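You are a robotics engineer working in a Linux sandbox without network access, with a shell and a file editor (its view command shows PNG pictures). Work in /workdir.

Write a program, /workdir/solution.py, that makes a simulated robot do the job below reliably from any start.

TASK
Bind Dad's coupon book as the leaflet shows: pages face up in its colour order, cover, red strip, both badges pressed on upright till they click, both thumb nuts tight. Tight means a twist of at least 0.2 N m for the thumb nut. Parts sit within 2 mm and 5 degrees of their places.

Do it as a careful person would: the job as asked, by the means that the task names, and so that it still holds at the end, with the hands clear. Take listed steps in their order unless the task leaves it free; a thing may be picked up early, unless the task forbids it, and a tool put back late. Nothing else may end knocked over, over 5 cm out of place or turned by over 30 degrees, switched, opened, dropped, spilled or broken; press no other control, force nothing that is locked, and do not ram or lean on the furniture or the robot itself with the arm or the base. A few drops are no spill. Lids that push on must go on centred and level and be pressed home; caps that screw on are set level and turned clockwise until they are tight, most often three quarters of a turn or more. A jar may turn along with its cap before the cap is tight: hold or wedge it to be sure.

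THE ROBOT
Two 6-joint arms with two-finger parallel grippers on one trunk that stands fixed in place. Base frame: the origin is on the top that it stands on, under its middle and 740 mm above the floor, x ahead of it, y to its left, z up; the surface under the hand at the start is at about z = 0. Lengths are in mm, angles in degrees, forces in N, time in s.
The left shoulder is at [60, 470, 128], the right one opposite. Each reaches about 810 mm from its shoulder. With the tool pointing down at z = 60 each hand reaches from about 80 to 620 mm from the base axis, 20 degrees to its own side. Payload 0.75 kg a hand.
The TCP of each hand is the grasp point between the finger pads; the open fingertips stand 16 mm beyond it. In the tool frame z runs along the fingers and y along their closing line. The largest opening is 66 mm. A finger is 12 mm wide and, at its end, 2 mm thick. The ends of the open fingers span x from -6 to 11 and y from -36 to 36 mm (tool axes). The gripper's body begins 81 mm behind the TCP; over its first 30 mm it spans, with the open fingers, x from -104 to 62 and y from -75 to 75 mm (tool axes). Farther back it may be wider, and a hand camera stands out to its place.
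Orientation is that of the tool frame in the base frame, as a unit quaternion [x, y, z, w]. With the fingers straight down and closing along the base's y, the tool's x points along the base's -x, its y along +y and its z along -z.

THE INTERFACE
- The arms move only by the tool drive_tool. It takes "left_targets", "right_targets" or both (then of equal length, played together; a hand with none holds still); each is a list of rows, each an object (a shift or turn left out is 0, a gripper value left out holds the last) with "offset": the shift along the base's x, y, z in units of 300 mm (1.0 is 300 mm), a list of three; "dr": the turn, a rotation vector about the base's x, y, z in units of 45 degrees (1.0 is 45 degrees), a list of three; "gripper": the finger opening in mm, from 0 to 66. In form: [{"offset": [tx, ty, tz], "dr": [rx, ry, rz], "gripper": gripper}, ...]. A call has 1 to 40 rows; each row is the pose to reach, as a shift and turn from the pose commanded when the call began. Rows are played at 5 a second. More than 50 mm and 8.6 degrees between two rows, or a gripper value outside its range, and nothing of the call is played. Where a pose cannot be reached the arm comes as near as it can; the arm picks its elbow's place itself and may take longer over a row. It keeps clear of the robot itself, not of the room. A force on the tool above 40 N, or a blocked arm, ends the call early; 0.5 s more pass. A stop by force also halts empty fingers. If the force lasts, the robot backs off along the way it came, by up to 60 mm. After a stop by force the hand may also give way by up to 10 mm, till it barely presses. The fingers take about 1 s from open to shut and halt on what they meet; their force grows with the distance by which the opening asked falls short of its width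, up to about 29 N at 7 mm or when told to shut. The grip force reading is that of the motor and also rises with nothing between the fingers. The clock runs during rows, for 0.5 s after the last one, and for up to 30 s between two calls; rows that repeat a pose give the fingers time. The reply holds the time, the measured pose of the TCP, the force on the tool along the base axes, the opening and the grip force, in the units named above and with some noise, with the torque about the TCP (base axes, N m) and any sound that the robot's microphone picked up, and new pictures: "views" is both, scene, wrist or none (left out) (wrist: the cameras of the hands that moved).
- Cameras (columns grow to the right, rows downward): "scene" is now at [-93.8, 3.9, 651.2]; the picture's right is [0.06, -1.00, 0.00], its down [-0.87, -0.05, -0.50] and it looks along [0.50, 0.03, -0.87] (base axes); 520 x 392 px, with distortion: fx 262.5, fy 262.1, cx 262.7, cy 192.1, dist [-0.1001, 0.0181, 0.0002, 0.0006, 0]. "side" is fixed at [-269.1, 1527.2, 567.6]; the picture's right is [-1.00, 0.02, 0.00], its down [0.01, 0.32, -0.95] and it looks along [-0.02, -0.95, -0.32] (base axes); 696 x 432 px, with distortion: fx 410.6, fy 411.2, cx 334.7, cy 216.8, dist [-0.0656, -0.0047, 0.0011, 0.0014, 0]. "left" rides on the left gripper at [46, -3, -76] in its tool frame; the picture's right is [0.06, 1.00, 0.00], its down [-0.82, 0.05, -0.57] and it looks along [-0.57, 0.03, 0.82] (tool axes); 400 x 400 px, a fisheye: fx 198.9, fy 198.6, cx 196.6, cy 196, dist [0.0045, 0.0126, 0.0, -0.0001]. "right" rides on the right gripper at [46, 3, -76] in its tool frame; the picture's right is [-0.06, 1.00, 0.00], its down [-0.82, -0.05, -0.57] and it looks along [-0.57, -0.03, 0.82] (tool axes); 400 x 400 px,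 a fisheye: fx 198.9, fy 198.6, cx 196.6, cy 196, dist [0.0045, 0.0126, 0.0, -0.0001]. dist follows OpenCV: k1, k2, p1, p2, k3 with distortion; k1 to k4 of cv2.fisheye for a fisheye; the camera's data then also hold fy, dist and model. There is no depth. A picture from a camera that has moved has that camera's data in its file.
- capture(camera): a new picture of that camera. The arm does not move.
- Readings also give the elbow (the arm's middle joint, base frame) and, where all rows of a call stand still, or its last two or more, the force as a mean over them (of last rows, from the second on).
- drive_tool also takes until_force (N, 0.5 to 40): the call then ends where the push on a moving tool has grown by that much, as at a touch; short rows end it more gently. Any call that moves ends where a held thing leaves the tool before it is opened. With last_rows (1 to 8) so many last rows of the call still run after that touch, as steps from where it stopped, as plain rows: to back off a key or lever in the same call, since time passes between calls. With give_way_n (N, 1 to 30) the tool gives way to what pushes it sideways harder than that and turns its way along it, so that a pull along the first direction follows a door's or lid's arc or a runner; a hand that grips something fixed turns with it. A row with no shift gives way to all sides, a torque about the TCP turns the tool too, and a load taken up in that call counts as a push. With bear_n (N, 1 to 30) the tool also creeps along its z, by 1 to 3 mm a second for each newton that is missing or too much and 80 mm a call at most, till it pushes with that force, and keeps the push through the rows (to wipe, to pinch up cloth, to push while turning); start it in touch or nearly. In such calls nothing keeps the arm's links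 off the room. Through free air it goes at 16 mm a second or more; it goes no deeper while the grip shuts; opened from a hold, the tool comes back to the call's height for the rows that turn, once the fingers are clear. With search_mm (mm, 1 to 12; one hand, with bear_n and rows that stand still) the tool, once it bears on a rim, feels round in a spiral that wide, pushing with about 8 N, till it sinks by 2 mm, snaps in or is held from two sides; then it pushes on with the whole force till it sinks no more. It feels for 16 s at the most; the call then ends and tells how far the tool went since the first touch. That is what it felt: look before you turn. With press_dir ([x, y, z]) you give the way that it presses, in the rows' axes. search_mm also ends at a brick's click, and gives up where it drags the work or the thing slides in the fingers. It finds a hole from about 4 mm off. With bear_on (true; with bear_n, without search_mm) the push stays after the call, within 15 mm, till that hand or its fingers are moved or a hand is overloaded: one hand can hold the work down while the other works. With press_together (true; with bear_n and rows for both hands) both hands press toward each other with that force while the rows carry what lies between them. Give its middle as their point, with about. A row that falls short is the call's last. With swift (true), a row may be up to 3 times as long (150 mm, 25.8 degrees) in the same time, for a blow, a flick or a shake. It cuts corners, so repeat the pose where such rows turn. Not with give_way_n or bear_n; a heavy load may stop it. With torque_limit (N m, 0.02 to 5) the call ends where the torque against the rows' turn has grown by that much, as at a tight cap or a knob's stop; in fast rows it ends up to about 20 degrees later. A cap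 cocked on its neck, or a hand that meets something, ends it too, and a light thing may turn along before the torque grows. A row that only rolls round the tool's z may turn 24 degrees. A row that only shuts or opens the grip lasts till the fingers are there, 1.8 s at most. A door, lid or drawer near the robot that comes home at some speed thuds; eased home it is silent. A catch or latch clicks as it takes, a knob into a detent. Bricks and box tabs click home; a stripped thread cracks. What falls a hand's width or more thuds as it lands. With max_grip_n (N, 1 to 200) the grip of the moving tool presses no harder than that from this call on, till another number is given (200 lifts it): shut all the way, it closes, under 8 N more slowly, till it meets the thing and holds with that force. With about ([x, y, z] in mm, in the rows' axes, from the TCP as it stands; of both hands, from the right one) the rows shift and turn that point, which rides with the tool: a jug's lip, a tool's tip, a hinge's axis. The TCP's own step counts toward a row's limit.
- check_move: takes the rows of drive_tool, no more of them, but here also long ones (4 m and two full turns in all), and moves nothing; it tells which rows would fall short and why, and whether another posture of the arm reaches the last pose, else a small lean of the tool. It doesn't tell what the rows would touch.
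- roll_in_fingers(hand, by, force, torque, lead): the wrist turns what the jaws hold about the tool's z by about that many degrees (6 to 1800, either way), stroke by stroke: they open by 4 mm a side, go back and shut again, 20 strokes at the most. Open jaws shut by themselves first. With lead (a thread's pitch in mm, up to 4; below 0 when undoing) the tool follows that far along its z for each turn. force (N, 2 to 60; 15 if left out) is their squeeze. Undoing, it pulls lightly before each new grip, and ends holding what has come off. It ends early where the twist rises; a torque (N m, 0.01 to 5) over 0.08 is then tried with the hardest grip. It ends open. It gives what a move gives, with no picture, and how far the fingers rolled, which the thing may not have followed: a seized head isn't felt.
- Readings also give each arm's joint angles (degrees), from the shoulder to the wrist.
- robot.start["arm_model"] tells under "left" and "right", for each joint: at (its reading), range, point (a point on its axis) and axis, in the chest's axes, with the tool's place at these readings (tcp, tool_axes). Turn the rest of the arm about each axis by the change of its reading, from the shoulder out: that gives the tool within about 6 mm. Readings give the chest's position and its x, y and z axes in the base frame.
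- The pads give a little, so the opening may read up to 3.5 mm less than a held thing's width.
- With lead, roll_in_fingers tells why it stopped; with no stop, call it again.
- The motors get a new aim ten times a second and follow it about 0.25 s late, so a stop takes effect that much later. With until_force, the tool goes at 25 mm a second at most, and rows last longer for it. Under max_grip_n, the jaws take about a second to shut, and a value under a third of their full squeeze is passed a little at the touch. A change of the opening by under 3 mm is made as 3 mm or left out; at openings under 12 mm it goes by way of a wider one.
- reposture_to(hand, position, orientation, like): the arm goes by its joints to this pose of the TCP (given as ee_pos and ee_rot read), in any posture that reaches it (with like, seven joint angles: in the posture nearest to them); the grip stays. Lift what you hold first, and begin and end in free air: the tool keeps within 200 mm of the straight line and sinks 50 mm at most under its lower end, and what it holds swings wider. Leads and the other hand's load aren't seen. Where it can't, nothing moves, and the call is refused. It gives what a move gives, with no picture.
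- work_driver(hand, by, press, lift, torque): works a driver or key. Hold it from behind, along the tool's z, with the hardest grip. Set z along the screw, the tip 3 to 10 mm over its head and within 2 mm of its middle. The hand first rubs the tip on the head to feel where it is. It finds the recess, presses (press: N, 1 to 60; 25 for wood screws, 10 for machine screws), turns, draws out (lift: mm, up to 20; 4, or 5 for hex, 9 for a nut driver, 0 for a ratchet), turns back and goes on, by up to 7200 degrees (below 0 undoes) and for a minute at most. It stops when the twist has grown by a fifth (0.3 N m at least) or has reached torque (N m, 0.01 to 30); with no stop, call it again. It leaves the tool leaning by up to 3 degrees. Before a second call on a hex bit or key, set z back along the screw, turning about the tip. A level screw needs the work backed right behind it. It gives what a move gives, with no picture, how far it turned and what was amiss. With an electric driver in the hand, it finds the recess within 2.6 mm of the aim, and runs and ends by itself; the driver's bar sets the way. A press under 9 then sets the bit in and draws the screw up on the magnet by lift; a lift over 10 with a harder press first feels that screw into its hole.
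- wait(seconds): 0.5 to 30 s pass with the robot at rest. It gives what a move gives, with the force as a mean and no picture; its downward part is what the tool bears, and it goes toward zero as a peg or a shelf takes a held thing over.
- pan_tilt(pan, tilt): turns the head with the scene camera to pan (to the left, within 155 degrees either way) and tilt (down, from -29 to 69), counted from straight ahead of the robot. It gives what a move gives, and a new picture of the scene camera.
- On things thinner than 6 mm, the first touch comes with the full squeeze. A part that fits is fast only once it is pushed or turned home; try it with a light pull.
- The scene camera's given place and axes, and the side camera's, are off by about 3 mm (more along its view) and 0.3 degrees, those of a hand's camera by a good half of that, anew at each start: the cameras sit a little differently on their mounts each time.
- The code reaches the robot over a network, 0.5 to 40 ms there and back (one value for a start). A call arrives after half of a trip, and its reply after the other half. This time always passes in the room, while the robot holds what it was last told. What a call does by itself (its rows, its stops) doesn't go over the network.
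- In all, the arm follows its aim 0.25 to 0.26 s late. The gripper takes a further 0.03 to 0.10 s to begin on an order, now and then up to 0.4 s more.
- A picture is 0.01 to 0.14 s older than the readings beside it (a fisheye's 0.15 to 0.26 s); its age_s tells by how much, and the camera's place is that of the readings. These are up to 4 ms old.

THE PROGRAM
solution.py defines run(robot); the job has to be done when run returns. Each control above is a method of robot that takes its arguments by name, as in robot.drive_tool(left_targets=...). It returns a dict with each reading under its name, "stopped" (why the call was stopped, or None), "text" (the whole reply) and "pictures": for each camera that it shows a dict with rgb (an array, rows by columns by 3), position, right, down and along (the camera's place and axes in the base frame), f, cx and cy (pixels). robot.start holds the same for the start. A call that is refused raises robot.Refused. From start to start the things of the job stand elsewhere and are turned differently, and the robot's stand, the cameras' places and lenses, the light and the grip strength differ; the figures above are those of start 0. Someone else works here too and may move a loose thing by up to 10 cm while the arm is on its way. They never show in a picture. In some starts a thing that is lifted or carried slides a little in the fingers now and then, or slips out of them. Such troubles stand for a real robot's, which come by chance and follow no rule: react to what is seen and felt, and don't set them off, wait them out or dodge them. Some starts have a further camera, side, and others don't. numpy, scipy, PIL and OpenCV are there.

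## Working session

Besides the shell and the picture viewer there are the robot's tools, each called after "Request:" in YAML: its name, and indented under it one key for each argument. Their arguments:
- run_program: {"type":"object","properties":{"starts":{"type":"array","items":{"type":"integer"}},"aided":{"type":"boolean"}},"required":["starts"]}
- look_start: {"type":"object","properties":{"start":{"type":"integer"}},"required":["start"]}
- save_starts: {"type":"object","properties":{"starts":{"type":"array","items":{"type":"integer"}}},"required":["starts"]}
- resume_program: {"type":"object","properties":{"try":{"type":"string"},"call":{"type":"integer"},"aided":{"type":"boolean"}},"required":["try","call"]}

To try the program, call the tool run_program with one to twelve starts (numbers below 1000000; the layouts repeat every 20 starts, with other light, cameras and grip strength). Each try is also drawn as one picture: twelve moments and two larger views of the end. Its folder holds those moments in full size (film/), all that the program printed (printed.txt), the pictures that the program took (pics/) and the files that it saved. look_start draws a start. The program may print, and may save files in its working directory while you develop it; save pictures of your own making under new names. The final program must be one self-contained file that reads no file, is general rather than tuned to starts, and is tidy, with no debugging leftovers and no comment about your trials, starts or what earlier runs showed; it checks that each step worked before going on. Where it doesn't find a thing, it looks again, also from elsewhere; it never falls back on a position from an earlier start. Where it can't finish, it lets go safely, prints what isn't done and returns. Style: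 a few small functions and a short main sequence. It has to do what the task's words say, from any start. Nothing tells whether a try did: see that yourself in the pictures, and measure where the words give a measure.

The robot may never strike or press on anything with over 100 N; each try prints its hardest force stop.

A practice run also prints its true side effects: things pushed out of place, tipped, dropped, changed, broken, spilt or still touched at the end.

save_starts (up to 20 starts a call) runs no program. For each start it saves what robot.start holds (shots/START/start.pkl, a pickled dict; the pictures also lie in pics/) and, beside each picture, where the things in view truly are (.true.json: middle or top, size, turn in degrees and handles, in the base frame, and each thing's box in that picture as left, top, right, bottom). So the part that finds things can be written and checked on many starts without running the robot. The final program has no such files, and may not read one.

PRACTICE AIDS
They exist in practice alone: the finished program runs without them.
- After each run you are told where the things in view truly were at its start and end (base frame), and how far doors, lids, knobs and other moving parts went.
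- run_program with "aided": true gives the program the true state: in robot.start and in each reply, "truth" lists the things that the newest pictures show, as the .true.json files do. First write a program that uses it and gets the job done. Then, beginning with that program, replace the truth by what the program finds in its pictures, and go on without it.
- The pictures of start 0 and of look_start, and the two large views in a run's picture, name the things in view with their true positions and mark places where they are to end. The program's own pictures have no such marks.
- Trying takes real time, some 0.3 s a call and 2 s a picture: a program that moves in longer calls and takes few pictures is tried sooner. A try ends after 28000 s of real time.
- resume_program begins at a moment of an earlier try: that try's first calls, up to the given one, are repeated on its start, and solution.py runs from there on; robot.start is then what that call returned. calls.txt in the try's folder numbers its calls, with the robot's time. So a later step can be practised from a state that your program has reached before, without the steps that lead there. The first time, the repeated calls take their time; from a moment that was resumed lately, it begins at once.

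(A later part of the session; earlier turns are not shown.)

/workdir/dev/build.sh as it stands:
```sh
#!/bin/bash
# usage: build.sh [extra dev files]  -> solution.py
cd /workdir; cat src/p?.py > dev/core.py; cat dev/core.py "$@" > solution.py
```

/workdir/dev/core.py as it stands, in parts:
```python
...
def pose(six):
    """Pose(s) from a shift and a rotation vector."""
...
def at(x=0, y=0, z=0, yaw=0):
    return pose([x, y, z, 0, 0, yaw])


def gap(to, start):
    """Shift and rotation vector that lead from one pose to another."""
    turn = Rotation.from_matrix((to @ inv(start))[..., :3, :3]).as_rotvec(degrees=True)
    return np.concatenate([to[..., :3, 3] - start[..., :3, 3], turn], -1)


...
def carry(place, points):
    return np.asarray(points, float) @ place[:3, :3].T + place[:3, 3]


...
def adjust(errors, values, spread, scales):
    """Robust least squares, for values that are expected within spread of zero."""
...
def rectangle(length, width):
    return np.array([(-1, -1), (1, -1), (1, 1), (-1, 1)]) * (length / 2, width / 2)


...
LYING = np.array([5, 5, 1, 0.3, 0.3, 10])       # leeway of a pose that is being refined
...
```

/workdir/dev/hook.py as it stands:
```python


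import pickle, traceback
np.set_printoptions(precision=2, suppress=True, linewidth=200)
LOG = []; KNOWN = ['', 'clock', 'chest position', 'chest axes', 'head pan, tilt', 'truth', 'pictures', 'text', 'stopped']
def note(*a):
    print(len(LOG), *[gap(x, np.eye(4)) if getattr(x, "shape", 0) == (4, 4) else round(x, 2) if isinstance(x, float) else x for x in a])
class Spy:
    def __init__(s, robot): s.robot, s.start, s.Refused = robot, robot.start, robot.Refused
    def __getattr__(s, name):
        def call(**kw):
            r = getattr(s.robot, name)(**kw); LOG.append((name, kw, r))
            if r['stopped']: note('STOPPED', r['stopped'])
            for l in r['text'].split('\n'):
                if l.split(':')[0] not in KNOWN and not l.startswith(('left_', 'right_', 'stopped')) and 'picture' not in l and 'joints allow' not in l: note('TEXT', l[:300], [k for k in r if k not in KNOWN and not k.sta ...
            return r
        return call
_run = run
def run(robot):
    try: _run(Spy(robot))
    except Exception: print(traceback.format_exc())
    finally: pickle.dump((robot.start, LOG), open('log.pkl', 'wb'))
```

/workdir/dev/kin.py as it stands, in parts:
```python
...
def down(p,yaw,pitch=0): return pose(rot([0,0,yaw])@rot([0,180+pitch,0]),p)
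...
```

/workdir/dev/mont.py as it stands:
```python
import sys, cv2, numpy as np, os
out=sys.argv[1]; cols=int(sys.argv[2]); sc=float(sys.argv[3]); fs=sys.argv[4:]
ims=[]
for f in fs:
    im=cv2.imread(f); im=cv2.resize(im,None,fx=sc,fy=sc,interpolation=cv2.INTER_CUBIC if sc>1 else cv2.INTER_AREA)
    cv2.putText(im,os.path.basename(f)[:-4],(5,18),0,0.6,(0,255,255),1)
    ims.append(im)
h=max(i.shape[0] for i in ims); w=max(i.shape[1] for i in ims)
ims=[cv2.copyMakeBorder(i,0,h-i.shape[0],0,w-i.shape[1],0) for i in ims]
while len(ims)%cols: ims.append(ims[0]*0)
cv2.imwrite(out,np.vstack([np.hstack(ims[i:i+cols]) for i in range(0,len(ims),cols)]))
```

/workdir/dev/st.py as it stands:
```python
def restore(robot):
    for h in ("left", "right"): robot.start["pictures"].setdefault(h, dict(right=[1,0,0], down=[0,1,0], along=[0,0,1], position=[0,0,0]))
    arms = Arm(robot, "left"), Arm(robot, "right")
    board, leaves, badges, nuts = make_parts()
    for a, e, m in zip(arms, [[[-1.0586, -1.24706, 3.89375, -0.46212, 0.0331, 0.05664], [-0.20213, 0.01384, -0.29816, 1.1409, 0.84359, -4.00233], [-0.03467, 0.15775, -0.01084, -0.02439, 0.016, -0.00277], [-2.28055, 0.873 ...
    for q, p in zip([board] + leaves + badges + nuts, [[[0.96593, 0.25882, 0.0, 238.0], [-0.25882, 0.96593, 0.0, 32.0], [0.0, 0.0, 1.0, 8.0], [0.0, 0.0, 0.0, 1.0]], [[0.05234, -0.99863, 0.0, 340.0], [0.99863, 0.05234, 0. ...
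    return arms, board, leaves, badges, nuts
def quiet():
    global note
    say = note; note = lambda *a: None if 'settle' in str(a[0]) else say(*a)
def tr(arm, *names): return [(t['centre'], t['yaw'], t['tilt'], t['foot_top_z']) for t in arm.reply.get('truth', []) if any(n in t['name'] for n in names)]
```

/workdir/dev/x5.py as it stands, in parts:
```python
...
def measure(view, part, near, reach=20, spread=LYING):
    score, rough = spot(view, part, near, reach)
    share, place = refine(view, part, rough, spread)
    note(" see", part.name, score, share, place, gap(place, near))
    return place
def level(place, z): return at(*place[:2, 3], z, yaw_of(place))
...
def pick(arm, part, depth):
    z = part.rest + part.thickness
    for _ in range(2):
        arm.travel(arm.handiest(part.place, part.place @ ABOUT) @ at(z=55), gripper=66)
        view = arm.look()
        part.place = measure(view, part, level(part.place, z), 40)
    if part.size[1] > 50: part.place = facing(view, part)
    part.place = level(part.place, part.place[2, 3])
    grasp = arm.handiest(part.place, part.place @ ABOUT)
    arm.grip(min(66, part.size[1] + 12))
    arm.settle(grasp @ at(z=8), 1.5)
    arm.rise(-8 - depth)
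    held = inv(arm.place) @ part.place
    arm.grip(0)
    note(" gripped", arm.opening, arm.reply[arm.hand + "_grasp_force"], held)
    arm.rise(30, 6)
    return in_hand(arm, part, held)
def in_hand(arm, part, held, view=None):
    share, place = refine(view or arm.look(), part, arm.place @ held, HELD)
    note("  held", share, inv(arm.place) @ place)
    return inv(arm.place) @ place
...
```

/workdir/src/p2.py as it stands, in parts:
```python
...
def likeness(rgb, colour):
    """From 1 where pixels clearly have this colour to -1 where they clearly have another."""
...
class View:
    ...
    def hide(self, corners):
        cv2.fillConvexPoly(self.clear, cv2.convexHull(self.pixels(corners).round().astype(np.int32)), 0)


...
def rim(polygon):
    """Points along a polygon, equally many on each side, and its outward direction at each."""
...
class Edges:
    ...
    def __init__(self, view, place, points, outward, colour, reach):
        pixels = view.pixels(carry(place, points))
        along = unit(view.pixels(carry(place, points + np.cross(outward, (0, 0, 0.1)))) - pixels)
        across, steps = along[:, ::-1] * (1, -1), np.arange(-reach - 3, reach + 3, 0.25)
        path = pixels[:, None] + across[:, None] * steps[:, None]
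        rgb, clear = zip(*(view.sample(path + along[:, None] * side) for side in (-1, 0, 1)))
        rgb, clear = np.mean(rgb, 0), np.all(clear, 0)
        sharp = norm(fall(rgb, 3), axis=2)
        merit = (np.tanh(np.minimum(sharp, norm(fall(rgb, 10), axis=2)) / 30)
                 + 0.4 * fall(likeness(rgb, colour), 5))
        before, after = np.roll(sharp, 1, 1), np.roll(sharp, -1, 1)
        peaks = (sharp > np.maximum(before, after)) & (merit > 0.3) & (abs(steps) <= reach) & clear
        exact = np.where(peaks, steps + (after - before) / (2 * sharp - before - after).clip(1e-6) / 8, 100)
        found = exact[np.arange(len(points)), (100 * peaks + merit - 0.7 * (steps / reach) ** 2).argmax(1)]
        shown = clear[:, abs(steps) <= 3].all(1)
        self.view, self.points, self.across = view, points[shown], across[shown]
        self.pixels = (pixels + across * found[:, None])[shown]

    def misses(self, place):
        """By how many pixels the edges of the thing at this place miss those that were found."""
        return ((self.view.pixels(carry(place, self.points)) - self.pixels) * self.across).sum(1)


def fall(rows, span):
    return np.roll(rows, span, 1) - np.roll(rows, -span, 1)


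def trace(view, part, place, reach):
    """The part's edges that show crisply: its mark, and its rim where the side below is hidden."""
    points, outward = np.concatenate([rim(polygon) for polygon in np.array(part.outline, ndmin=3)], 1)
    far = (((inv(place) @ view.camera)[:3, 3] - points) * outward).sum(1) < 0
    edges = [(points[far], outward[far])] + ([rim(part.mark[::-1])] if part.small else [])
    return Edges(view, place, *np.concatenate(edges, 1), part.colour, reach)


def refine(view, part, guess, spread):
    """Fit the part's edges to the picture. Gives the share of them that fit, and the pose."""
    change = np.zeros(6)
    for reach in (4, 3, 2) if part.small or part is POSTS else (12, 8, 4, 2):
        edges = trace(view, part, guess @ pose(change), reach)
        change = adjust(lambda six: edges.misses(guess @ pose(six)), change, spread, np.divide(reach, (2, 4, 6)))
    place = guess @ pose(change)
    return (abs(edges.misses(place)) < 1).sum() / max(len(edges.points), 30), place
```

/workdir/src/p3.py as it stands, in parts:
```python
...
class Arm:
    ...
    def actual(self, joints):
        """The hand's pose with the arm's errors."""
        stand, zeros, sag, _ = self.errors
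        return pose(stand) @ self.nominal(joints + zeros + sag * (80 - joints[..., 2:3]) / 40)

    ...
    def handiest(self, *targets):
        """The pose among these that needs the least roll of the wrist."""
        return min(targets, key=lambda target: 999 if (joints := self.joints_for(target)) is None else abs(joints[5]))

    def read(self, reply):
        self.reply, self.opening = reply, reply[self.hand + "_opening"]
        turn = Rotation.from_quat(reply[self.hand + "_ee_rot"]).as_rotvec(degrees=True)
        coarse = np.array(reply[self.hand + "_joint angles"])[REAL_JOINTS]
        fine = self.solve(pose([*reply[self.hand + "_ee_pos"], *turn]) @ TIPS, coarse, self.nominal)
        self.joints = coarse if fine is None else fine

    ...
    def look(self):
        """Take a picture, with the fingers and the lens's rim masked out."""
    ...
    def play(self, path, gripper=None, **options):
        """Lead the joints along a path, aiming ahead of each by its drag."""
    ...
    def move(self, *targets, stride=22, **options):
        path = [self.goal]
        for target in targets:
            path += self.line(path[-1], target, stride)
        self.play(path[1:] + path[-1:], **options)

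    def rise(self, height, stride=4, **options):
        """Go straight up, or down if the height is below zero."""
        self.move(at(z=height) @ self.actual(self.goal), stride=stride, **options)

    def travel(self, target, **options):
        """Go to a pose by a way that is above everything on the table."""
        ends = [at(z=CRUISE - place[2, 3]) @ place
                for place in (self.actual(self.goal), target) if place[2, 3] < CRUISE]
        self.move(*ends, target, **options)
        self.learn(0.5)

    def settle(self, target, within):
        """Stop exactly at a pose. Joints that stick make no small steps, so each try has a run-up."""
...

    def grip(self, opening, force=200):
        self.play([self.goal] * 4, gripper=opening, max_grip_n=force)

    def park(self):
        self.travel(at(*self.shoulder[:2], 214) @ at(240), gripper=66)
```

```bash
cd /workdir && python3 - <<'E'
s=open('src/p2.py').read()
a=s.index("        merit = ("); b=s.index("        before, after")
s=s[:a]+'''        lasting = np.minimum(norm(fall(rgb, 10, 10), axis=2), norm(fall(rgb, 5, 8 + reach), axis=2))
        like = likeness(rgb, colour)
        merit = (np.tanh(np.minimum(sharp, lasting) / 30)
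                 + 0.4 * np.minimum(fall(like, 5, 5), fall(like, 5, 8 + reach)))
'''+s[b:]
s=s.replace("fall(rgb, 3)","fall(rgb, 3, 3)").replace("np.arange(-reach - 3, reach + 3, 0.25)","np.arange(-reach - 5, reach + 5, 0.25)")
s=s.replace('''def fall(rows, span):
    return np.roll(rows, span, 1) - np.roll(rows, -span, 1)''','''def fall(rows, behind, ahead):
    return np.roll(rows, behind, 1) - np.roll(rows, -ahead, 1)''')
a=s.index("def refine")
s=s[:a]+'''def refine(view, part, guess, spread):
    """Fit the part's edges to the picture. Gives the share of them that fit, and the pose."""
    fits = []
    for reaches in (4, 3, 2), (12, 8, 4, 2):
        change = np.zeros(6)
        for reach in reaches:
            edges = trace(view, part, guess @ pose(change), reach)
            change = adjust(lambda six: edges.misses(guess @ pose(six)),
                            change, spread, (reach / 2, reach / 4, reach / 6))
        place = guess @ pose(change)
        fits.append(((abs(edges.misses(place)) < 1).sum() / max(len(edges.points), 30), place))
    return max(fits, key=lambda fit: fit[0])


'''
open('src/p2.py','w').write(s)
s=open('src/p3.py').read()
s=s.replace('''    def grip(self''','''    def lean(self, depth, **options):
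        """Aim deeper than the hand can go, the way the joints give, so that it presses straight down."""
        heights = self.actual(self.joints + np.eye(7, 6, -1) / 1e3)[:, 2, 3]
        slope = (heights[1:] - heights[0]) * 1e3
        self.play([self.goal - slope * step / (slope @ slope)
                   for step in np.linspace(0, depth, int(abs(depth) / 4) + 2)], **options)

    def grip(self''')
open('src/p3.py','w').write(s)
E
cat > dev/x7.py <<'E'
def rep(arm, tag, *names):
    note(tag, arm.place, arm.reply[arm.hand + '_ft_force'], arm.reply[arm.hand + '_torque'], arm.opening, tr(arm, *names))
def cross(arm, book, cover, strip):
    arm.travel(arm.handiest(*(book @ at(0, 0, 66, yaw) @ at(35) for yaw in (90, -90))))
    view = arm.look(); view.hide(carry(book @ strip.seat, rim(rectangle(146, 22))[0]))
    sh, T = refine(view, cover, book @ cover.seat, LYING); note('cover', sh, T)
    return level(T, T[2, 3]) @ inv(cover.seat)
def run(robot):
    arms, board, leaves, badges, nuts = restore(robot); quiet(); arm = arms[1]
    cover, strip = leaves[-2:]; book = at(234, 20, 0, -179)
    arm.travel(book @ at(0, 20, 60, 180), gripper=0); arm.move(book @ at(0, 20, 36, 180), stride=4); rep(arm, 'touch')
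    for i in range(2): arm.lean(10); arm.look(); rep(arm, 'lean', 'strip')
    G = arm.actual(arm.goal)
    arm.move(*[at(r*np.cos(a), r*np.sin(a))@G for r in (3, 5) for a in np.arange(8)*np.pi/4], G); arm.look(); rep(arm, 'rub', 'strip')
    arm.lean(-20); arm.rise(25); arm.look(); rep(arm, 'up', 'strip', 'board'); arm.park()
    for arm, badge in zip(arms, badges):
        note('=====', badge.name)
        held = pick(arm, badge, 7)
        book = cross(arm, book, cover, strip); held = in_hand(arm, badge, held)
        held = level(held, held[2, 3])
        seat = book @ badge.seat @ inv(held); note('seat', seat)
        arm.move(at(z=30) @ seat)
        arm.settle(at(z=7) @ seat, .5); arm.rise(-8, 3); arm.look(); rep(arm, 'on', badge.name)
        for i in range(8):
            arm.lean(10); text = arm.reply['text']; arm.look(); rep(arm, 'lean', badge.name)
            if 'click' in text + arm.reply['text']: break
        in_hand(arm, badge, held)
        arm.lean(-10 * (i + 1)); arm.grip(32); arm.rise(30); book = cross(arm, book, cover, strip); rep(arm, 'end', badge.name, 'front')
        measure(arm.look(), badge, book @ badge.seat); arm.park()
E
dev/build.sh dev/x5.py dev/st.py dev/x7.py dev/hook.py
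```

```text
(no output)
```

Request:
resume_program:
  try: "013_start3"
  call: 336
  aided: true

```text
start 3: the program ran to its end; ended at 930 s after 110 calls; force stops 3, the hardest at 41 N; side effects: none; picture: runs/016_start3/film.png
truly, at the start (base frame, mm): book back board middle [239.0, 31.0, 23.0], turned -15.0 degrees; coupon page middle [342.0, 377.0, 20.0], turned -93.0 degrees; coupon page middle [372.0, 236.0, 20.0], turned -3.0 degrees; coupon page middle [437.0, -319.0, 20.0], turned -89.0 degrees; coupon page middle [253.0, 381.0, 20.0], turned -93.0 degrees; coupon page middle [257.0, -323.0, 20.0], turned -89.0 degrees; coupon page middle [432.0, 372.0, 20.0], turned -93.0 degrees; book front board middle [347.0, -315.0, 22.0], turned -89.0 degrees; spine strip middle [345.0, -208.0, 21.0], turned 1.0 degrees; star badge middle [236.0, 243.0, 11.0], turned -93.0 degrees; thumb nut middle [188.0, -311.0, 7.0], turned -114.0 degrees; heart badge middle [444.0, -155.0, 11.0], turned -89.0 degrees; thumb nut middle [339.0, -157.0, 13.0], turned -89.0 degrees; page tray middle [340.0, 333.0, 9.0], turned -93.0 degrees; cover tray middle [346.0, -270.0, 9.0], turned -89.0 degrees; coupon book leaflet middle [620.0, 4.0, 133.0], turned -87.0 degrees
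truly, at the end (base frame, mm): book back board middle [237.0, 12.0, 23.0], turned -179.0 degrees; coupon page middle [237.0, 13.0, 9.0], turned -179.0 degrees; coupon page middle [237.0, 12.0, 12.0], turned -179.0 degrees; coupon page middle [237.0, 12.0, 15.0], turned -179.0 degrees; coupon page middle [236.0, 12.0, 18.0], turned -179.0 degrees; coupon page middle [236.0, 13.0, 21.0], turned -179.0 degrees; coupon page middle [237.0, 13.0, 24.0], turned -179.0 degrees; book front board middle [257.0, -27.0, 26.0], turned -179.0 degrees; spine strip middle [255.0, -42.0, 8.0], turned -179.0 degrees; star badge middle [311.0, -23.0, 39.0], turned 121.0 degrees; thumb nut middle [188.0, -311.0, 7.0], turned -114.0 degrees; heart badge middle [170.0, 92.0, 5.0], turned 12.0 degrees; thumb nut middle [338.0, -157.0, 13.0], turned -89.0 degrees; page tray middle [341.0, 334.0, 9.0], turned -93.0 degrees; cover tray middle [346.0, -270.0, 9.0], turned -89.0 degrees; red t-shirt middle [629.0, 410.0, 35.0], its own corners (two of the hem, then the upper outer ends) [[548.0, 415.0, 2.0], [624.0, 433.0, 1.0], [645.0, 312.0, 1.0], [568.0, 483.0, 3.0]], the middle of its top edge [721.0, 357.0, 2.0], 17% lying open
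8.0, 0, [25.0, 34.0])]
93 TEXT stops so far: 2, the hardest at 40 N ['stops so far']
94 TEXT stops so far: 2, the hardest at 40 N ['stops so far']
94 lean [182.47  25.78  26.85  -0.42  -0.12   3.22] [3.1, 14.5, 34.6] [-0.01, 0.14, -0.04] 21.0 [([186.0, 24.0, 30.0], 178.0, 0, [25.0, 34.0])]
95 STOPPED stopped in row 4 (right hand): the force on the tool passed its limit at 41 N (the readings are from after the stop); the commanded pose is now the measured one
95 TEXT stops so far: 3, the hardest at 41 N ['stops so far', 'stopped in row 4 (right hand)']
96 TEXT stops so far: 3, the hardest at 41 N ['stops so far']
96 lean [182.91  25.71  27.12  -0.3   -0.23   3.22] [-0.1, 2.8, 5.0] [-0.35, 0.19, -0.02] 21.0 [([186.0, 24.0, 30.0], 178.0, 0, [25.0, 34.0])]
97 TEXT stops so far: 3, the hardest at 41 N ['stops so far']
98 TEXT stops so far: 3, the hardest at 41 N ['stops so far']
98 lean [182.77  25.72  27.04  -0.3   -0.11   3.22] [1.7, 3.7, 14.0] [-0.19, -0.06, -0.02] 21.0 [([186.0, 24.0, 30.0], 178.0, 0, [25.0, 34.0])]
99 TEXT stops so far: 3, the hardest at 41 N ['stops so far']
100 TEXT stops so far: 3, the hardest at 41 N ['stops so far']
100 lean [182.63  25.76  26.94  -0.18   0.     3.22] [1.1, 6.0, 20.4] [0.11, 0.13, 0.01] 21.0 [([186.0, 24.0, 30.0], 178.0, 0, [25.0, 34.0])]
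101 TEXT stops so far: 3, the hardest at 41 N ['stops so far']
102 TEXT stops so far: 3, the hardest at 41 N ['stops so far']
102 lean [182.48  25.65  26.82  -0.18  -0.12   3.33] [0.2, 3.0, 28.3] [0.13, -0.03, 0.01] 21.0 [([186.0, 24.0, 30.0], 179.0, 0, [25.0, 34.0])]
103 TEXT stops so far: 3, the hardest at 41 N ['stops so far']
103   held 0.89 [  2.63   0.39   3.91  -0.93   0.03 177.61]
104 TEXT stops so far: 3, the hardest at 41 N ['stops so far']
105 TEXT stops so far: 3, the hardest at 41 N ['stops so far']
106 TEXT stops so far: 3, the hardest at 41 N ['stops so far']
107 TEXT stops so far: 3, the hardest at 41 N ['stops so far']
108 TEXT stops so far: 3, the hardest at 41 N ['stops so far']
108 cover 1.0 [ 239.29   15.12   26.46    0.     -0.01 -178.26]
108 end [238.33  52.63  57.87   0.58   2.47  91.82] [0.1, 2.9, 4.4] [-0.35, 0.01, 0.01] 31.9 [([257.0, -27.0, 26.0], -179.0, 57, [0.0, 53.0]), ([170.0, 92.0, 5.0], 12.0, 0, [0.0, 9.0])]
109 TEXT stops so far: 3, the hardest at 41 N ['stops so far']
109  see heart badge 0.35 0.36 [ 177.6    36.12   35.38    0.     -0.01 -136.  ] [-7.36 10.65 -0.07 -0.01 -0.   42.26]
110 TEXT stops so far: 3, the hardest at 41 N ['stops so far']
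```

```bash
cd /workdir && sed -E 's/ +/ /g; s/\.0([],)])/\1/g' runs/016_start3/printed.txt | head -28
```

```text
2 touch [234.69 -2.72 35.04 -0.32 -0.32 1.13] [1.3, 3.2, 9.8] [-0.43, 0.08, 0.05] 0.0 []
4 lean [234.65 -2.57 34.94 -0.2 -0.21 1.13] [2.4, 6.2, 17.7] [-0.38, 0.2, 0.03] 0.0 [([239, 1, 31], -179, 0, [28, 33])]
6 lean [234.56 -2.51 34.82 0.03 -0.21 1.12] [1.3, 4.5, 24.2] [0, 0.06, 0] 0.0 [([239, 1, 31], -179, 0, [28, 33])]
8 rub [234.6 -2.63 34.78 -0.43 -0.09 0.79] [-0.6, -3.5, 21.8] [-0.4, 0.31, -0.02] 0.0 [([239, 1, 31], -179, 0, [28, 33])]
11 up [234.34 -3.38 54.47 -0.66 -0.07 0.76] [0.3, 0.4, -6.6] [0.33, -0.07, -0.01] 0.0 [([232, 20, 23], -179, 0, [0, 47]), ([237, 20, 29], -179, 0, [26, 33]), ([239, 1, 31], -179, 0, [29, 34])]
12 ===== star badge
14 see star badge 0.74 1.0 [233.22 241.2 14.81 0. 0.01 -21.76] [-1.78 -1.8 -0.19 0. 0.01 2.24]
16 see star badge 0.73 1.0 [233.15 241.44 14.73 0. 0.01 -21.32] [-0.07 0.24 -0.27 0. 0.01 0.44]
22 gripped 20.6 33.3 [-0.11 -0.61 5.42 -0.36 -0.33 0.31]
24 held 1.0 [ 0.57 0.19 5.9 -0.34 1.67 0.51]
26 cover 0.99 [ 234.68 20.08 28.94 -0. -0.03 -179.82]
27 held 1.0 [ 0.42 0.22 6. -0.33 4.12 0.78]
27 seat [289.07 32.46 31.94 0. 0. 179.41]
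39 on [289.45 31.63 33.07 -0.01 0.28 179.63] [1.9, -3.2, 6.2] [0.19, 0.18, 0.04] 20.6 [([292, 33, 34], 108, 0, [30, 39])]
40 TEXT heard: snap ['heard']
41 lean [289.48 31.75 31.56 -0.19 0.09 179.64] [0.5, -1.8, 12.7] [-0.06, 0.06, 0.03] 20.6 [([293, 34, 33], 108, 0, [28, 37])]
43 lean [289.52 32.02 31.16 -0.38 0.26 179.53] [4.7, -9.7, 21.6] [0.12, 0.14, -0.01] 20.6 [([293, 34, 32], 108, 1, [28, 37])]
45 lean [289.39 32.03 31.25 -0.74 0.25 179.42] [2.6, -6.5, 29.7] [-0.09, 0.17, 0.08] 20.6 [([292, 34, 33], 108, 0, [28, 37])]
46 STOPPED stopped in row 4 (left hand): the force on the tool passed its limit at 40 N (the readings are from after the stop); the commanded pose is now the measured one
46 TEXT stops so far: 1, the hardest at 40 N ['stops so far', 'stopped in row 4 (left hand)']
47 TEXT stops so far: 1, the hardest at 40 N ['stops so far']
47 lean [289.29 32.04 31.55 -0.74 0.25 179.42] [-2.6, 4.2, 1.6] [-0.22, -0.14, 0.05] 20.6 [([292, 34, 33], 108, 0, [28, 38])]
48 TEXT stops so far: 1, the hardest at 40 N ['stops so far']
49 TEXT stops so far: 1, the hardest at 40 N ['stops so far']
49 lean [289.4 32.1 31.45 -0.75 0.43 179.42] [4.8, -8.7, 17.5] [0.24, 0.21, 0.04] 20.6 [([292, 34, 33], 109, 0, [28, 37])]
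50 TEXT stops so far: 1, the hardest at 40 N ['stops so far']
51 TEXT stops so far: 1, the hardest at 40 N ['stops so far']
51 lean [289.5 32.56 31.55 -0.76 0.61 179.42] [-0.8, 1.8, 20.6] [-0.21, -0.11, -0.02] 20.6 [([292, 34, 33], 109, 0, [28, 37])]
```

```bash
cd /workdir && sed -i "s/'pictures', 'text', 'stopped'\]/'pictures', 'text', 'stopped', 'stops so far']/" dev/hook.py; grep -v "stops so far" runs/016_start3/printed.txt | sed -E 's/ +/ /g; s/\.0([],)])/\1/g' | sed -n 25,48p; python3 dev/mont.py v/a.png 4 1 $(ls runs/016_start3/pics/*.png | sort -V | sed -n '7p;8p;10p;21p')
```

```text
55 lean [289.39 32.8 31.75 -0.75 0.43 179.54] [-2.7, 4.4, 0.7] [-0.12, -0.11, -0.01] 20.6 [([292, 34, 33], 109, 0, [28, 38])]
56 held 1.0 [ 0.24 0.16 6.83 -0.04 0.46 0.91]
61 cover 1.0 [ 240.14 13.02 27.12 -0.02 -0.06 -179.04]
61 end [235.57 -14.75 60.79 1.85 0.94 -89.52] [1.1, -2.2, 4.6] [0.24, 0.03, 0.01] 32.5 [([257, -27, 26], -179, 56, [0, 53]), ([311, -23, 38], 121, 57, [24, 52])]
62 see star badge 0.22 0.59 [ 275.19 27.26 36.08 0. -0. -155.18] [-18.74 1.33 -0.04 -0. -0. 23.86]
63 ===== heart badge
65 see heart badge 0.77 0.92 [ 440.74 -150.63 14.84 -0. -0.01 -84.76] [-3.26 1.37 -0.16 -0.01 -0.01 -0.76]
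67 see heart badge 0.79 0.92 [ 440.94 -150.71 14.84 -0. -0.01 -84.81] [ 0.2 -0.08 -0.16 -0.01 -0. -0.05]
74 gripped 21.0 32.6 [ 0.75 0.84 5.21 0.02 0.2 179.74]
76 held 0.92 [ 2.05 0.52 4.71 1.73 0.35 178.89]
78 cover 1.0 [ 239.76 15.93 26.13 -0.01 -0.03 -178.55]
79 held 0.95 [ 2.27 0.49 4.34 1.74 0.6 178.2 ]
79 seat [183.23 25.95 30.79 0. 0. 3.24]
86 on [183.02 26.87 29.92 -0.18 -0.11 3.24] [1, 2.5, 4.9] [-0.29, 0.18, -0.04] 21.0 [([186, 25, 33], 178, 0, [28, 37])]
88 lean [182.81 26.07 27.18 -0.53 0.01 3.23] [2.4, 3.5, 10] [-0.14, 0.15, -0.03] 21.0 [([186, 25, 30], 178, 0, [25, 35])]
90 lean [182.71 25.97 27.07 -0.53 0. 3.23] [-1.5, -0.1, 16.4] [0.44, -0.07, -0.04] 21.0 [([186, 25, 30], 179, 0, [25, 34])]
92 lean [182.52 25.8 26.96 -0.41 0. 3.23] [3.2, 13.8, 27.9] [-0.31, 0.3, -0.04] 21.0 [([186, 24, 30], 178, 0, [25, 34])]
94 lean [182.47 25.78 26.85 -0.42 -0.12 3.22] [3.1, 14.5, 34.6] [-0.01, 0.14, -0.04] 21.0 [([186, 24, 30], 178, 0, [25, 34])]
95 STOPPED stopped in row 4 (right hand): the force on the tool passed its limit at 41 N (the readings are from after the stop); the commanded pose is now the measured one
96 lean [182.91 25.71 27.12 -0.3 -0.23 3.22] [-0.1, 2.8, 5] [-0.35, 0.19, -0.02] 21.0 [([186, 24, 30], 178, 0, [25, 34])]
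98 lean [182.77 25.72 27.04 -0.3 -0.11 3.22] [1.7, 3.7, 14] [-0.19, -0.06, -0.02] 21.0 [([186, 24, 30], 178, 0, [25, 34])]
100 lean [182.63 25.76 26.94 -0.18 0. 3.22] [1.1, 6, 20.4] [0.11, 0.13, 0.01] 21.0 [([186, 24, 30], 178, 0, [25, 34])]
102 lean [182.48 25.65 26.82 -0.18 -0.12 3.33] [0.2, 3, 28.3] [0.13, -0.03, 0.01] 21.0 [([186, 24, 30], 179, 0, [25, 34])]
103 held 0.89 [ 2.63 0.39 3.91 -0.93 0.03 177.61]
```

View /workdir/v/a.png

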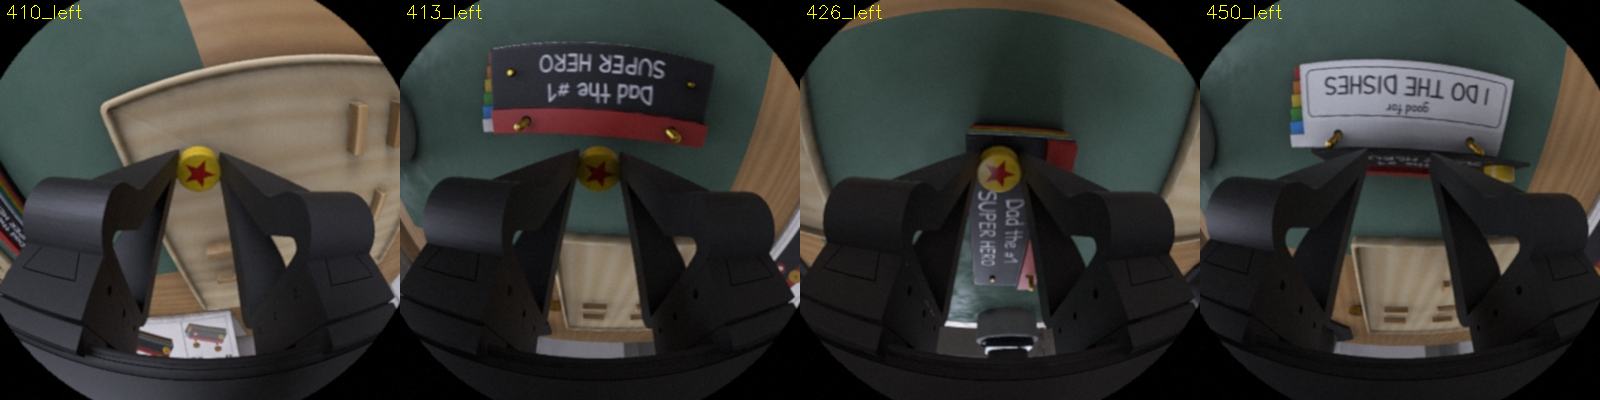

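```bash
cd /workdir && tail -1 runs/016_start3/calls.txt && python3 - <<'E'
s=open('dev/x7.py').read()
s=s[:s.index('def run')]+'''def run(robot):
    arms, board, leaves, badges, nuts = restore(robot); quiet(); arm = arms[0]
    cover, strip = leaves[-2:]; book = at(234, 20, 0, -179)
    arm.goal = arm.joints; g = arm.goal; p = arm.play; arm.play = lambda path, **k: setattr(arm, 'goal', path[-1]); arm.lean(12); arm.play = p
    arm.play([g] * 3); arm.grip(32); arm.rise(30); book = cross(arm, book, cover, strip)
    measure(arm.look(), badges[0], book @ badges[0].seat); rep(arm, 'end', 'star', 'front'); arm.park()
    arm, badge = arms[1], badges[1]
    held = pick(arm, badge, 8)
    book = cross(arm, book, cover, strip); held = in_hand(arm, badge, held); held = level(held, held[2, 3])
    seat = book @ badge.seat @ inv(held); note('seat', seat)
    arm.move(at(z=30) @ seat)
    arm.settle(at(z=7) @ seat, .5); arm.rise(-8, 3); arm.look(); rep(arm, 'on', badge.name); g = arm.goal
    for i in range(4):
        arm.lean(8); rep(arm, 'lean')
        if 'heard' in arm.reply: note(repr(arm.reply['heard'])); break
    arm.play([g] * 3); arm.grip(32); arm.rise(30); book = cross(arm, book, cover, strip); rep(arm, 'end', badge.name, 'front')
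    measure(arm.look(), badge, book @ badge.seat)
    nut = nuts[0]; nut.place = at(*nut.place[:3, 3]); note(nut.place)
    if nut.place[0, 3] < 200: nut.rest = 0
    held = pick(arm, nut, 9)
    book = cross(arm, book, cover, strip); held = in_hand(arm, nut, held); held = at(*held[:3, 3])
    seat = book @ nut.seat @ ABOUT @ inv(held); note('seat', seat)
    arm.move(at(z=30) @ seat); arm.settle(at(z=15) @ seat, .5)
    for i in range(3): arm.rise(-4, 3); arm.look(); rep(arm, 'down', 'nut')
    for i in range(4):
        arm.play([arm.goal + (0, 0, 0, 0, 0, 8 * k) for k in (1, 2, 3, 4, 4)]); arm.look(); rep(arm, 'turn', 'nut')
'''
open('dev/x7.py','w').write(s)
E
dev/build.sh dev/x5.py dev/st.py dev/x7.py dev/hook.py
```

```text
446 929.9 s drive_tool
```

Request:
resume_program:
  try: "016_start3"
  call: 377
  aided: true

```text
start 3: the program ran to its end; ended at 877 s after 34 calls; force stops 0; side effects: bk cover is still touched; bk badge1 is still touched; picture: runs/017_start3/film.png
truly, at the start (base frame, mm): book back board middle [239.0, 31.0, 23.0], turned -15.0 degrees; coupon page middle [342.0, 377.0, 20.0], turned -93.0 degrees; coupon page middle [372.0, 236.0, 20.0], turned -3.0 degrees; coupon page middle [437.0, -319.0, 20.0], turned -89.0 degrees; coupon page middle [253.0, 381.0, 20.0], turned -93.0 degrees; coupon page middle [257.0, -323.0, 20.0], turned -89.0 degrees; coupon page middle [432.0, 372.0, 20.0], turned -93.0 degrees; book front board middle [347.0, -315.0, 22.0], turned -89.0 degrees; spine strip middle [345.0, -208.0, 21.0], turned 1.0 degrees; star badge middle [236.0, 243.0, 11.0], turned -93.0 degrees; thumb nut middle [188.0, -311.0, 7.0], turned -114.0 degrees; heart badge middle [444.0, -155.0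, 11.0], turned -89.0 degrees; thumb nut middle [339.0, -157.0, 13.0], turned -89.0 degrees; page tray middle [340.0, 333.0, 9.0], turned -93.0 degrees; cover tray middle [346.0, -270.0, 9.0], turned -89.0 degrees; coupon book leaflet middle [620.0, 4.0, 133.0], turned -87.0 degrees
truly, at the end (base frame, mm): book back board middle [232.0, 20.0, 23.0], turned -179.0 degrees; coupon page middle [233.0, 21.0, 9.0], turned -179.0 degrees; coupon page middle [233.0, 20.0, 12.0], turned -179.0 degrees; coupon page middle [232.0, 20.0, 15.0], turned -179.0 degrees; coupon page middle [232.0, 20.0, 18.0], turned -179.0 degrees; coupon page middle [232.0, 20.0, 21.0], turned -179.0 degrees; coupon page middle [232.0, 21.0, 24.0], turned -179.0 degrees; book front board middle [239.0, 21.0, 29.0], turned -179.0 degrees; spine strip middle [239.0, 1.0, 31.0], turned -179.0 degrees; star badge middle [293.0, 34.0, 34.0], turned 109.0 degrees; thumb nut middle [188.0, -311.0, 7.0], turned -114.0 degrees; heart badge middle [182.0, 33.0, 37.0], turned 178.0 degrees; thumb nut middle [339.0, -157.0, 13.0], turned -89.0 degrees; page tray middle [341.0, 334.0, 9.0], turned -93.0 degrees; cover tray middle [346.0, -270.0, 9.0], turned -89.0 degrees; red t-shirt middle [629.0, 410.0, 35.0], its own corners (two of the hem, then the upper outer ends) [[548.0, 415.0, 2.0], [624.0, 433.0, 1.0], [645.0, 312.0, 1.0], [568.0, 483.0, 3.0]], the middle of its top edge [721.0, 357.0, 2.0], 17% lying open
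5 cover 0.99 [ 236.48   20.79   28.94    0.01   -0.02 -179.13]
6  see star badge 0.66 1.0 [ 290.53   33.74   38.04   -0.01    0.   -179.26] [ 0.24  0.13  0.11  0.    0.01 -0.13]
6 end [234.28 -12.04  59.04   1.57   1.56 -89.04] [0.6, -2.8, 4.1] [0.24, 0.14, 0.03] 32.5 [([239.0, 21.0, 29.0], -179.0, 0, [26.0, 33.0]), ([293.0, 34.0, 33.0], 109.0, 0, [29.0, 38.0])]
9  see heart badge 0.78 0.88 [ 440.81 -150.73   14.84   -0.     -0.01  -84.29] [-3.19  1.27 -0.16 -0.01 -0.   -0.29]
11  see heart badge 0.79 0.92 [ 440.8  -150.84   14.85   -0.     -0.01  -84.74] [-0.01 -0.11 -0.15 -0.01 -0.   -0.46]
16  gripped 21.0 32.9 [  -0.91    0.31    5.31   -0.54   -0.43 -179.88]
18   held 0.95 [  0.34   0.45   4.48   2.38   0.78 179.42]
20 cover 0.94 [ 235.84   23.98   28.8    -0.01   -0.01 -178.47]
21   held 0.95 [  0.72   0.45   3.87   2.     1.16 178.73]
21 seat [180.84  34.05  33.94   0.     0.     2.8 ]
29 on [181.39  35.37  34.9    0.03   0.13   2.84] [-0.3, 0.3, 4.4] [-0.33, 0.21, -0.02] 21.0 [([183.0, 34.0, 38.0], 178.0, 0, [33.0, 42.0])]
30 lean [181.35  35.66  34.45   0.37   0.01   2.82] [2.2, 13.4, 13.3] [-0.37, 0.2, -0.07] 21.0 []
31 lean [181.34  35.44  34.32   0.37  -0.23   3.05] [-0.3, 3.6, 16.4] [-0.19, 0.16, -0.04] 21.0 []
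32 lean [181.25  35.26  34.01   0.49  -0.23   3.04] [2.2, 12.8, 23.7] [-0.45, 0.17, -0.05] 21.0 []
33 lean [180.91  34.84  33.53   0.37  -0.11   3.16] [1.3, 5.4, 25.5] [-0.21, -0.06, 0.03] 21.0 []
Traceback (most recent call last):
  File "solution.py", line 673, in run
    try: _run(Spy(robot))
         ~~~~^^^^^^^^^^^^
  File "solution.py", line 643, in run
    arm.play([g] * 3); arm.grip(32); arm.rise(30); book = cross(arm, book, cover, strip); rep(arm, 'end', badge.name, 'front')
    ~~~~~~~~^^^^^^^^^
  File "solution.py", line 397, in play
    self.read(self.robot.drive_tool(**{self.hand + "_targets": rows}, **options))
              ~~~~~~~~~~~~~~~~~~~~~^^^^^^^^^^^^^^^^^^^^^^^^^^^^^^^^^^^^^^^^^^^^^
  File "solution.py", line 665, in call
    r = getattr(s.robot, name)(**kw); LOG.append((name, kw, r))
Refused: row 1 steps farther than a row can; nothing moved
```

```bash
cd /workdir && python3 - <<'E'
s=open('dev/x7.py').read()
s=s[:s.index('def run')]+'''def run(robot):
    arms, board, leaves, badges, nuts = restore(robot); quiet()
    cover, strip = leaves[-2:]; book = at(235.8, 24, 0, -178.5)
    arm, badge = arms[1], badges[1]
    sh, T = refine(arm.look(), badge, arm.place @ at(0, 0, 42 - arm.place[2, 3], 180), LYING * [1, 1, .1, 1, 1, 1]); note(sh, inv(arm.place) @ T, gap(T, book @ badge.seat))
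    arm.play([arm.goal] * 3, bear_n=25, search_mm=4); rep(arm, 'search'); arm.look(); rep(arm, 'search', 'heart', 'front')
    arm.grip(32); arm.rise(30); arm.rise(30); arm.goal = arm.joints; book = cross(arm, book, cover, strip); rep(arm, 'end', badge.name, 'front')
    measure(arm.look(), badge, book @ badge.seat)
    nut = nuts[0]; nut.place = at(*nut.place[:3, 3]); note(nut.place)
    if nut.place[0, 3] < 200: nut.rest = 0
    global HELD
    HELD = np.array([.1, 2, 5, .3, .3, 2])
    held = pick(arm, nut, 9)
    book = cross(arm, book, cover, strip); held = in_hand(arm, nut, held); held = at(*held[:3, 3])
    seat = book @ nut.seat @ ABOUT @ inv(held); note('seat', seat)
    arm.move(at(z=30) @ seat); arm.settle(at(z=15) @ seat, .5)
    for i in range(3): arm.rise(-4, 3); arm.look(); rep(arm, 'down', 'nut')
    for i in range(4):
        arm.play([arm.goal + (0, 0, 0, 0, 0, 8 * k * -arm.side) for k in (1, 2, 3, 3)]); arm.look(); rep(arm, 'turn', 'nut')
'''
open('dev/x7.py','w').write(s)
s=open('dev/x5.py').read()
s=s.replace("    arm.rise(30, 6)\n    return in_hand","    if part.small: held = refine(arm.look(), part, part.place, LYING)[1]; held = inv(arm.place) @ held; note(held)\n    arm.rise(30, 6)\n    return in_hand")
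open('dev/x5.py','w').write(s)
E
dev/build.sh dev/x5.py dev/st.py dev/x7.py dev/hook.py
```

```text
(no output)
```

Request:
resume_program:
  try: "017_start3"
  call: 406
  aided: true

```text
start 3: the program ran to its end; ended at 947 s after 44 calls; force stops 0; side effects: bk nut0 is still touched; picture: runs/018_start3/film.png
truly, at the start (base frame, mm): book back board middle [239.0, 31.0, 23.0], turned -15.0 degrees; coupon page middle [342.0, 377.0, 20.0], turned -93.0 degrees; coupon page middle [372.0, 236.0, 20.0], turned -3.0 degrees; coupon page middle [437.0, -319.0, 20.0], turned -89.0 degrees; coupon page middle [253.0, 381.0, 20.0], turned -93.0 degrees; coupon page middle [257.0, -323.0, 20.0], turned -89.0 degrees; coupon page middle [432.0, 372.0, 20.0], turned -93.0 degrees; book front board middle [347.0, -315.0, 22.0], turned -89.0 degrees; spine strip middle [345.0, -208.0, 21.0], turned 1.0 degrees; star badge middle [236.0, 243.0, 11.0], turned -93.0 degrees; thumb nut middle [188.0, -311.0, 7.0], turned -114.0 degrees; heart badge middle [444.0, -155.0, 11.0], turned -89.0 degrees; thumb nut middle [339.0, -157.0, 13.0], turned -89.0 degrees; page tray middle [340.0, 333.0, 9.0], turned -93.0 degrees; cover tray middle [346.0, -270.0, 9.0], turned -89.0 degrees; coupon book leaflet middle [620.0, 4.0, 133.0], turned -87.0 degrees
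truly, at the end (base frame, mm): book back board middle [232.0, 17.0, 23.0], turned -178.0 degrees; coupon page middle [233.0, 18.0, 9.0], turned -178.0 degrees; coupon page middle [233.0, 17.0, 12.0], turned -178.0 degrees; coupon page middle [232.0, 17.0, 15.0], turned -178.0 degrees; coupon page middle [232.0, 17.0, 18.0], turned -178.0 degrees; coupon page middle [232.0, 17.0, 21.0], turned -178.0 degrees; coupon page middle [233.0, 18.0, 24.0], turned -178.0 degrees; book front board middle [237.0, 17.0, 29.0], turned -177.0 degrees; spine strip middle [238.0, -2.0, 31.0], turned -177.0 degrees; star badge middle [291.0, 33.0, 33.0], turned 111.0 degrees; thumb nut middle [284.0, -1.0, 45.0], turned 159.0 degrees; heart badge middle [183.0, 26.0, 33.0], turned 179.0 degrees; thumb nut middle [339.0, -157.0, 13.0], turned -89.0 degrees; page tray middle [341.0, 334.0, 9.0], turned -93.0 degrees; cover tray middle [346.0, -270.0, 9.0], turned -89.0 degrees; coupon book leaflet middle [620.0, 4.0, 133.0], turned -87.0 degrees

3 search [181.93  31.65  30.18   1.64  -0.48   2.98] [1.4, 3.2, 4.3] [-0.53, 0.27, -0.02] 21.0 [([238.0, 20.0, 29.0], -178.0, 0, [25.0, 33.0]), ([183.0, 30.0, 33.0], 179.0, 1, [28.0, 38.0])]
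8 cover 0.89 [ 233.85   20.37   28.58    0.01   -0.04 -175.47]
8 end [234.31  56.12  65.74   0.55   2.48  91.55] [2.0, 5.4, 4.6] [-0.31, 0.03, -0.07] 31.9 [([237.0, 18.0, 29.0], -176.0, 0, [26.0, 33.0]), ([183.0, 26.0, 33.0], -180.0, 0, [29.0, 38.0])]
9  see heart badge 0.55 0.84 [ 178.3    28.83   37.31    0.01   -0.02 -178.12] [-0.77  0.76 -0.27 -0.01 -0.01 -2.65]
9 [ 187. -305.   20.    0.    0.    0.]
11  see first thumb nut 0.92 0.89 [ 186.06 -308.84   13.81    0.      0.     -5.15] [-0.94 -3.84 -0.19  0.    0.   -5.15]
13  see first thumb nut 0.91 0.87 [ 186.36 -308.98   13.89   -0.      0.     -9.54] [ 0.3  -0.14 -0.11 -0.    0.   -4.39]
18  gripped 23.5 33.8 [-0.2  -0.05  6.61  0.37  0.2  -0.06]
19 [ 1.71  0.17  7.49  0.37  0.09 -1.06]
21   held 0.9 [ 1.71  0.22  7.56  0.37  0.09 -1.07]
23 cover 0.94 [ 233.99   20.37   28.41    0.     -0.01 -175.53]
24   held 0.97 [ 1.71  0.26  7.55  0.37  0.1  -1.07]
24 seat [278.72   3.54  39.86   0.     0.     4.47]
32 down [279.28   3.55  53.3    0.04  -0.     4.29] [1.1, 1.6, 7.0] [-0.29, 0.22, -0.05] 23.3 [([284.0, 2.0, 53.0], -104.0, 1, [46.0, 61.0]), ([339.0, -157.0, 13.0], -89.0, 0, [6.0, 20.0])]
34 down [279.46   2.98  46.82  -0.08  -0.01   4.26] [1.7, 3.1, 3.9] [-0.27, 0.23, -0.02] 23.3 [([284.0, 1.0, 47.0], -104.0, 1, [40.0, 54.0]), ([339.0, -157.0, 13.0], -89.0, 0, [6.0, 20.0])]
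36 down [279.77   2.88  45.32  -0.07  -0.01   4.37] [3.9, 8.8, 11.7] [-0.42, 0.31, -0.02] 23.1 [([284.0, 1.0, 45.0], -104.0, 0, [38.0, 52.0]), ([339.0, -157.0, 13.0], -89.0, 0, [6.0, 20.0])]
38 turn [279.81   3.4   45.23   0.    -0.68 -19.23] [0.8, 1.2, 6.2] [-0.1, 0.17, 0.0] 23.1 [([284.0, 1.0, 45.0], -128.0, 0, [38.0, 52.0]), ([339.0, -157.0, 13.0], -89.0, 0, [6.0, 20.0])]
40 turn [280.05   3.49  45.06  -0.43  -1.1  -43.26] [-4.7, -12.2, 4.3] [0.24, 0.06, 0.03] 23.1 [([284.0, 0.0, 45.0], -152.0, 0, [38.0, 52.0]), ([339.0, -157.0, 13.0], -89.0, 0, [6.0, 20.0])]
42 turn [280.56   2.62  45.01  -0.67  -1.62 -67.6 ] [-3.4, -7.9, 3.6] [0.28, -0.01, 0.05] 23.1 [([284.0, -1.0, 45.0], -177.0, 0, [38.0, 52.0]), ([339.0, -157.0, 13.0], -89.0, 0, [6.0, 20.0])]
44 turn [280.71   2.65  44.83  -1.22  -2.11 -91.7 ] [-5.0, -13.4, 3.6] [0.39, -0.02, 0.05] 23.1 [([284.0, -1.0, 45.0], 159.0, 0, [38.0, 52.0]), ([339.0, -157.0, 13.0], -89.0, 0, [6.0, 20.0])]
```

```bash
cd /workdir && head -6 runs/018_start3/printed.txt; python3 dev/mont.py v/a.png 4 1 $(ls runs/018_start3/pics/*.png | sort -V | sed -n '4p;7p;9p;14p')
```

```text
1 0.87 [ -0.97   0.68   7.12   0.03  -0.01 177.42] [-1.33  1.49  3.99  0.03 -0.09 -1.25]
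2 STOPPED stopped in row 3 (right hand): it sank and bears again, or is held from two sides; the commanded pose is now the measured one
2 TEXT the right tool went since the first touch: [0.4, -4.6, -4.3] ['the right tool went since the first touch', 'heard', 'stopped in row 3 (right hand)']
2 TEXT heard: snap ['the right tool went since the first touch', 'heard', 'stopped in row 3 (right hand)']
2 search [181.93  31.65  30.18   1.64  -0.48   2.98] [1.2, 3.4, 4.6] [-0.41, 0.28, -0.03] 21.0 []
3 search [181.93  31.65  30.18   1.64  -0.48   2.98] [1.4, 3.2, 4.3] [-0.53, 0.27, -0.02] 21.0 [([238.0, 20.0, 29.0], -178.0, 0, [25.0, 33.0]), ([183.0, 30.0, 33.0], 179.0, 1, [28.0, 38.0])]
```

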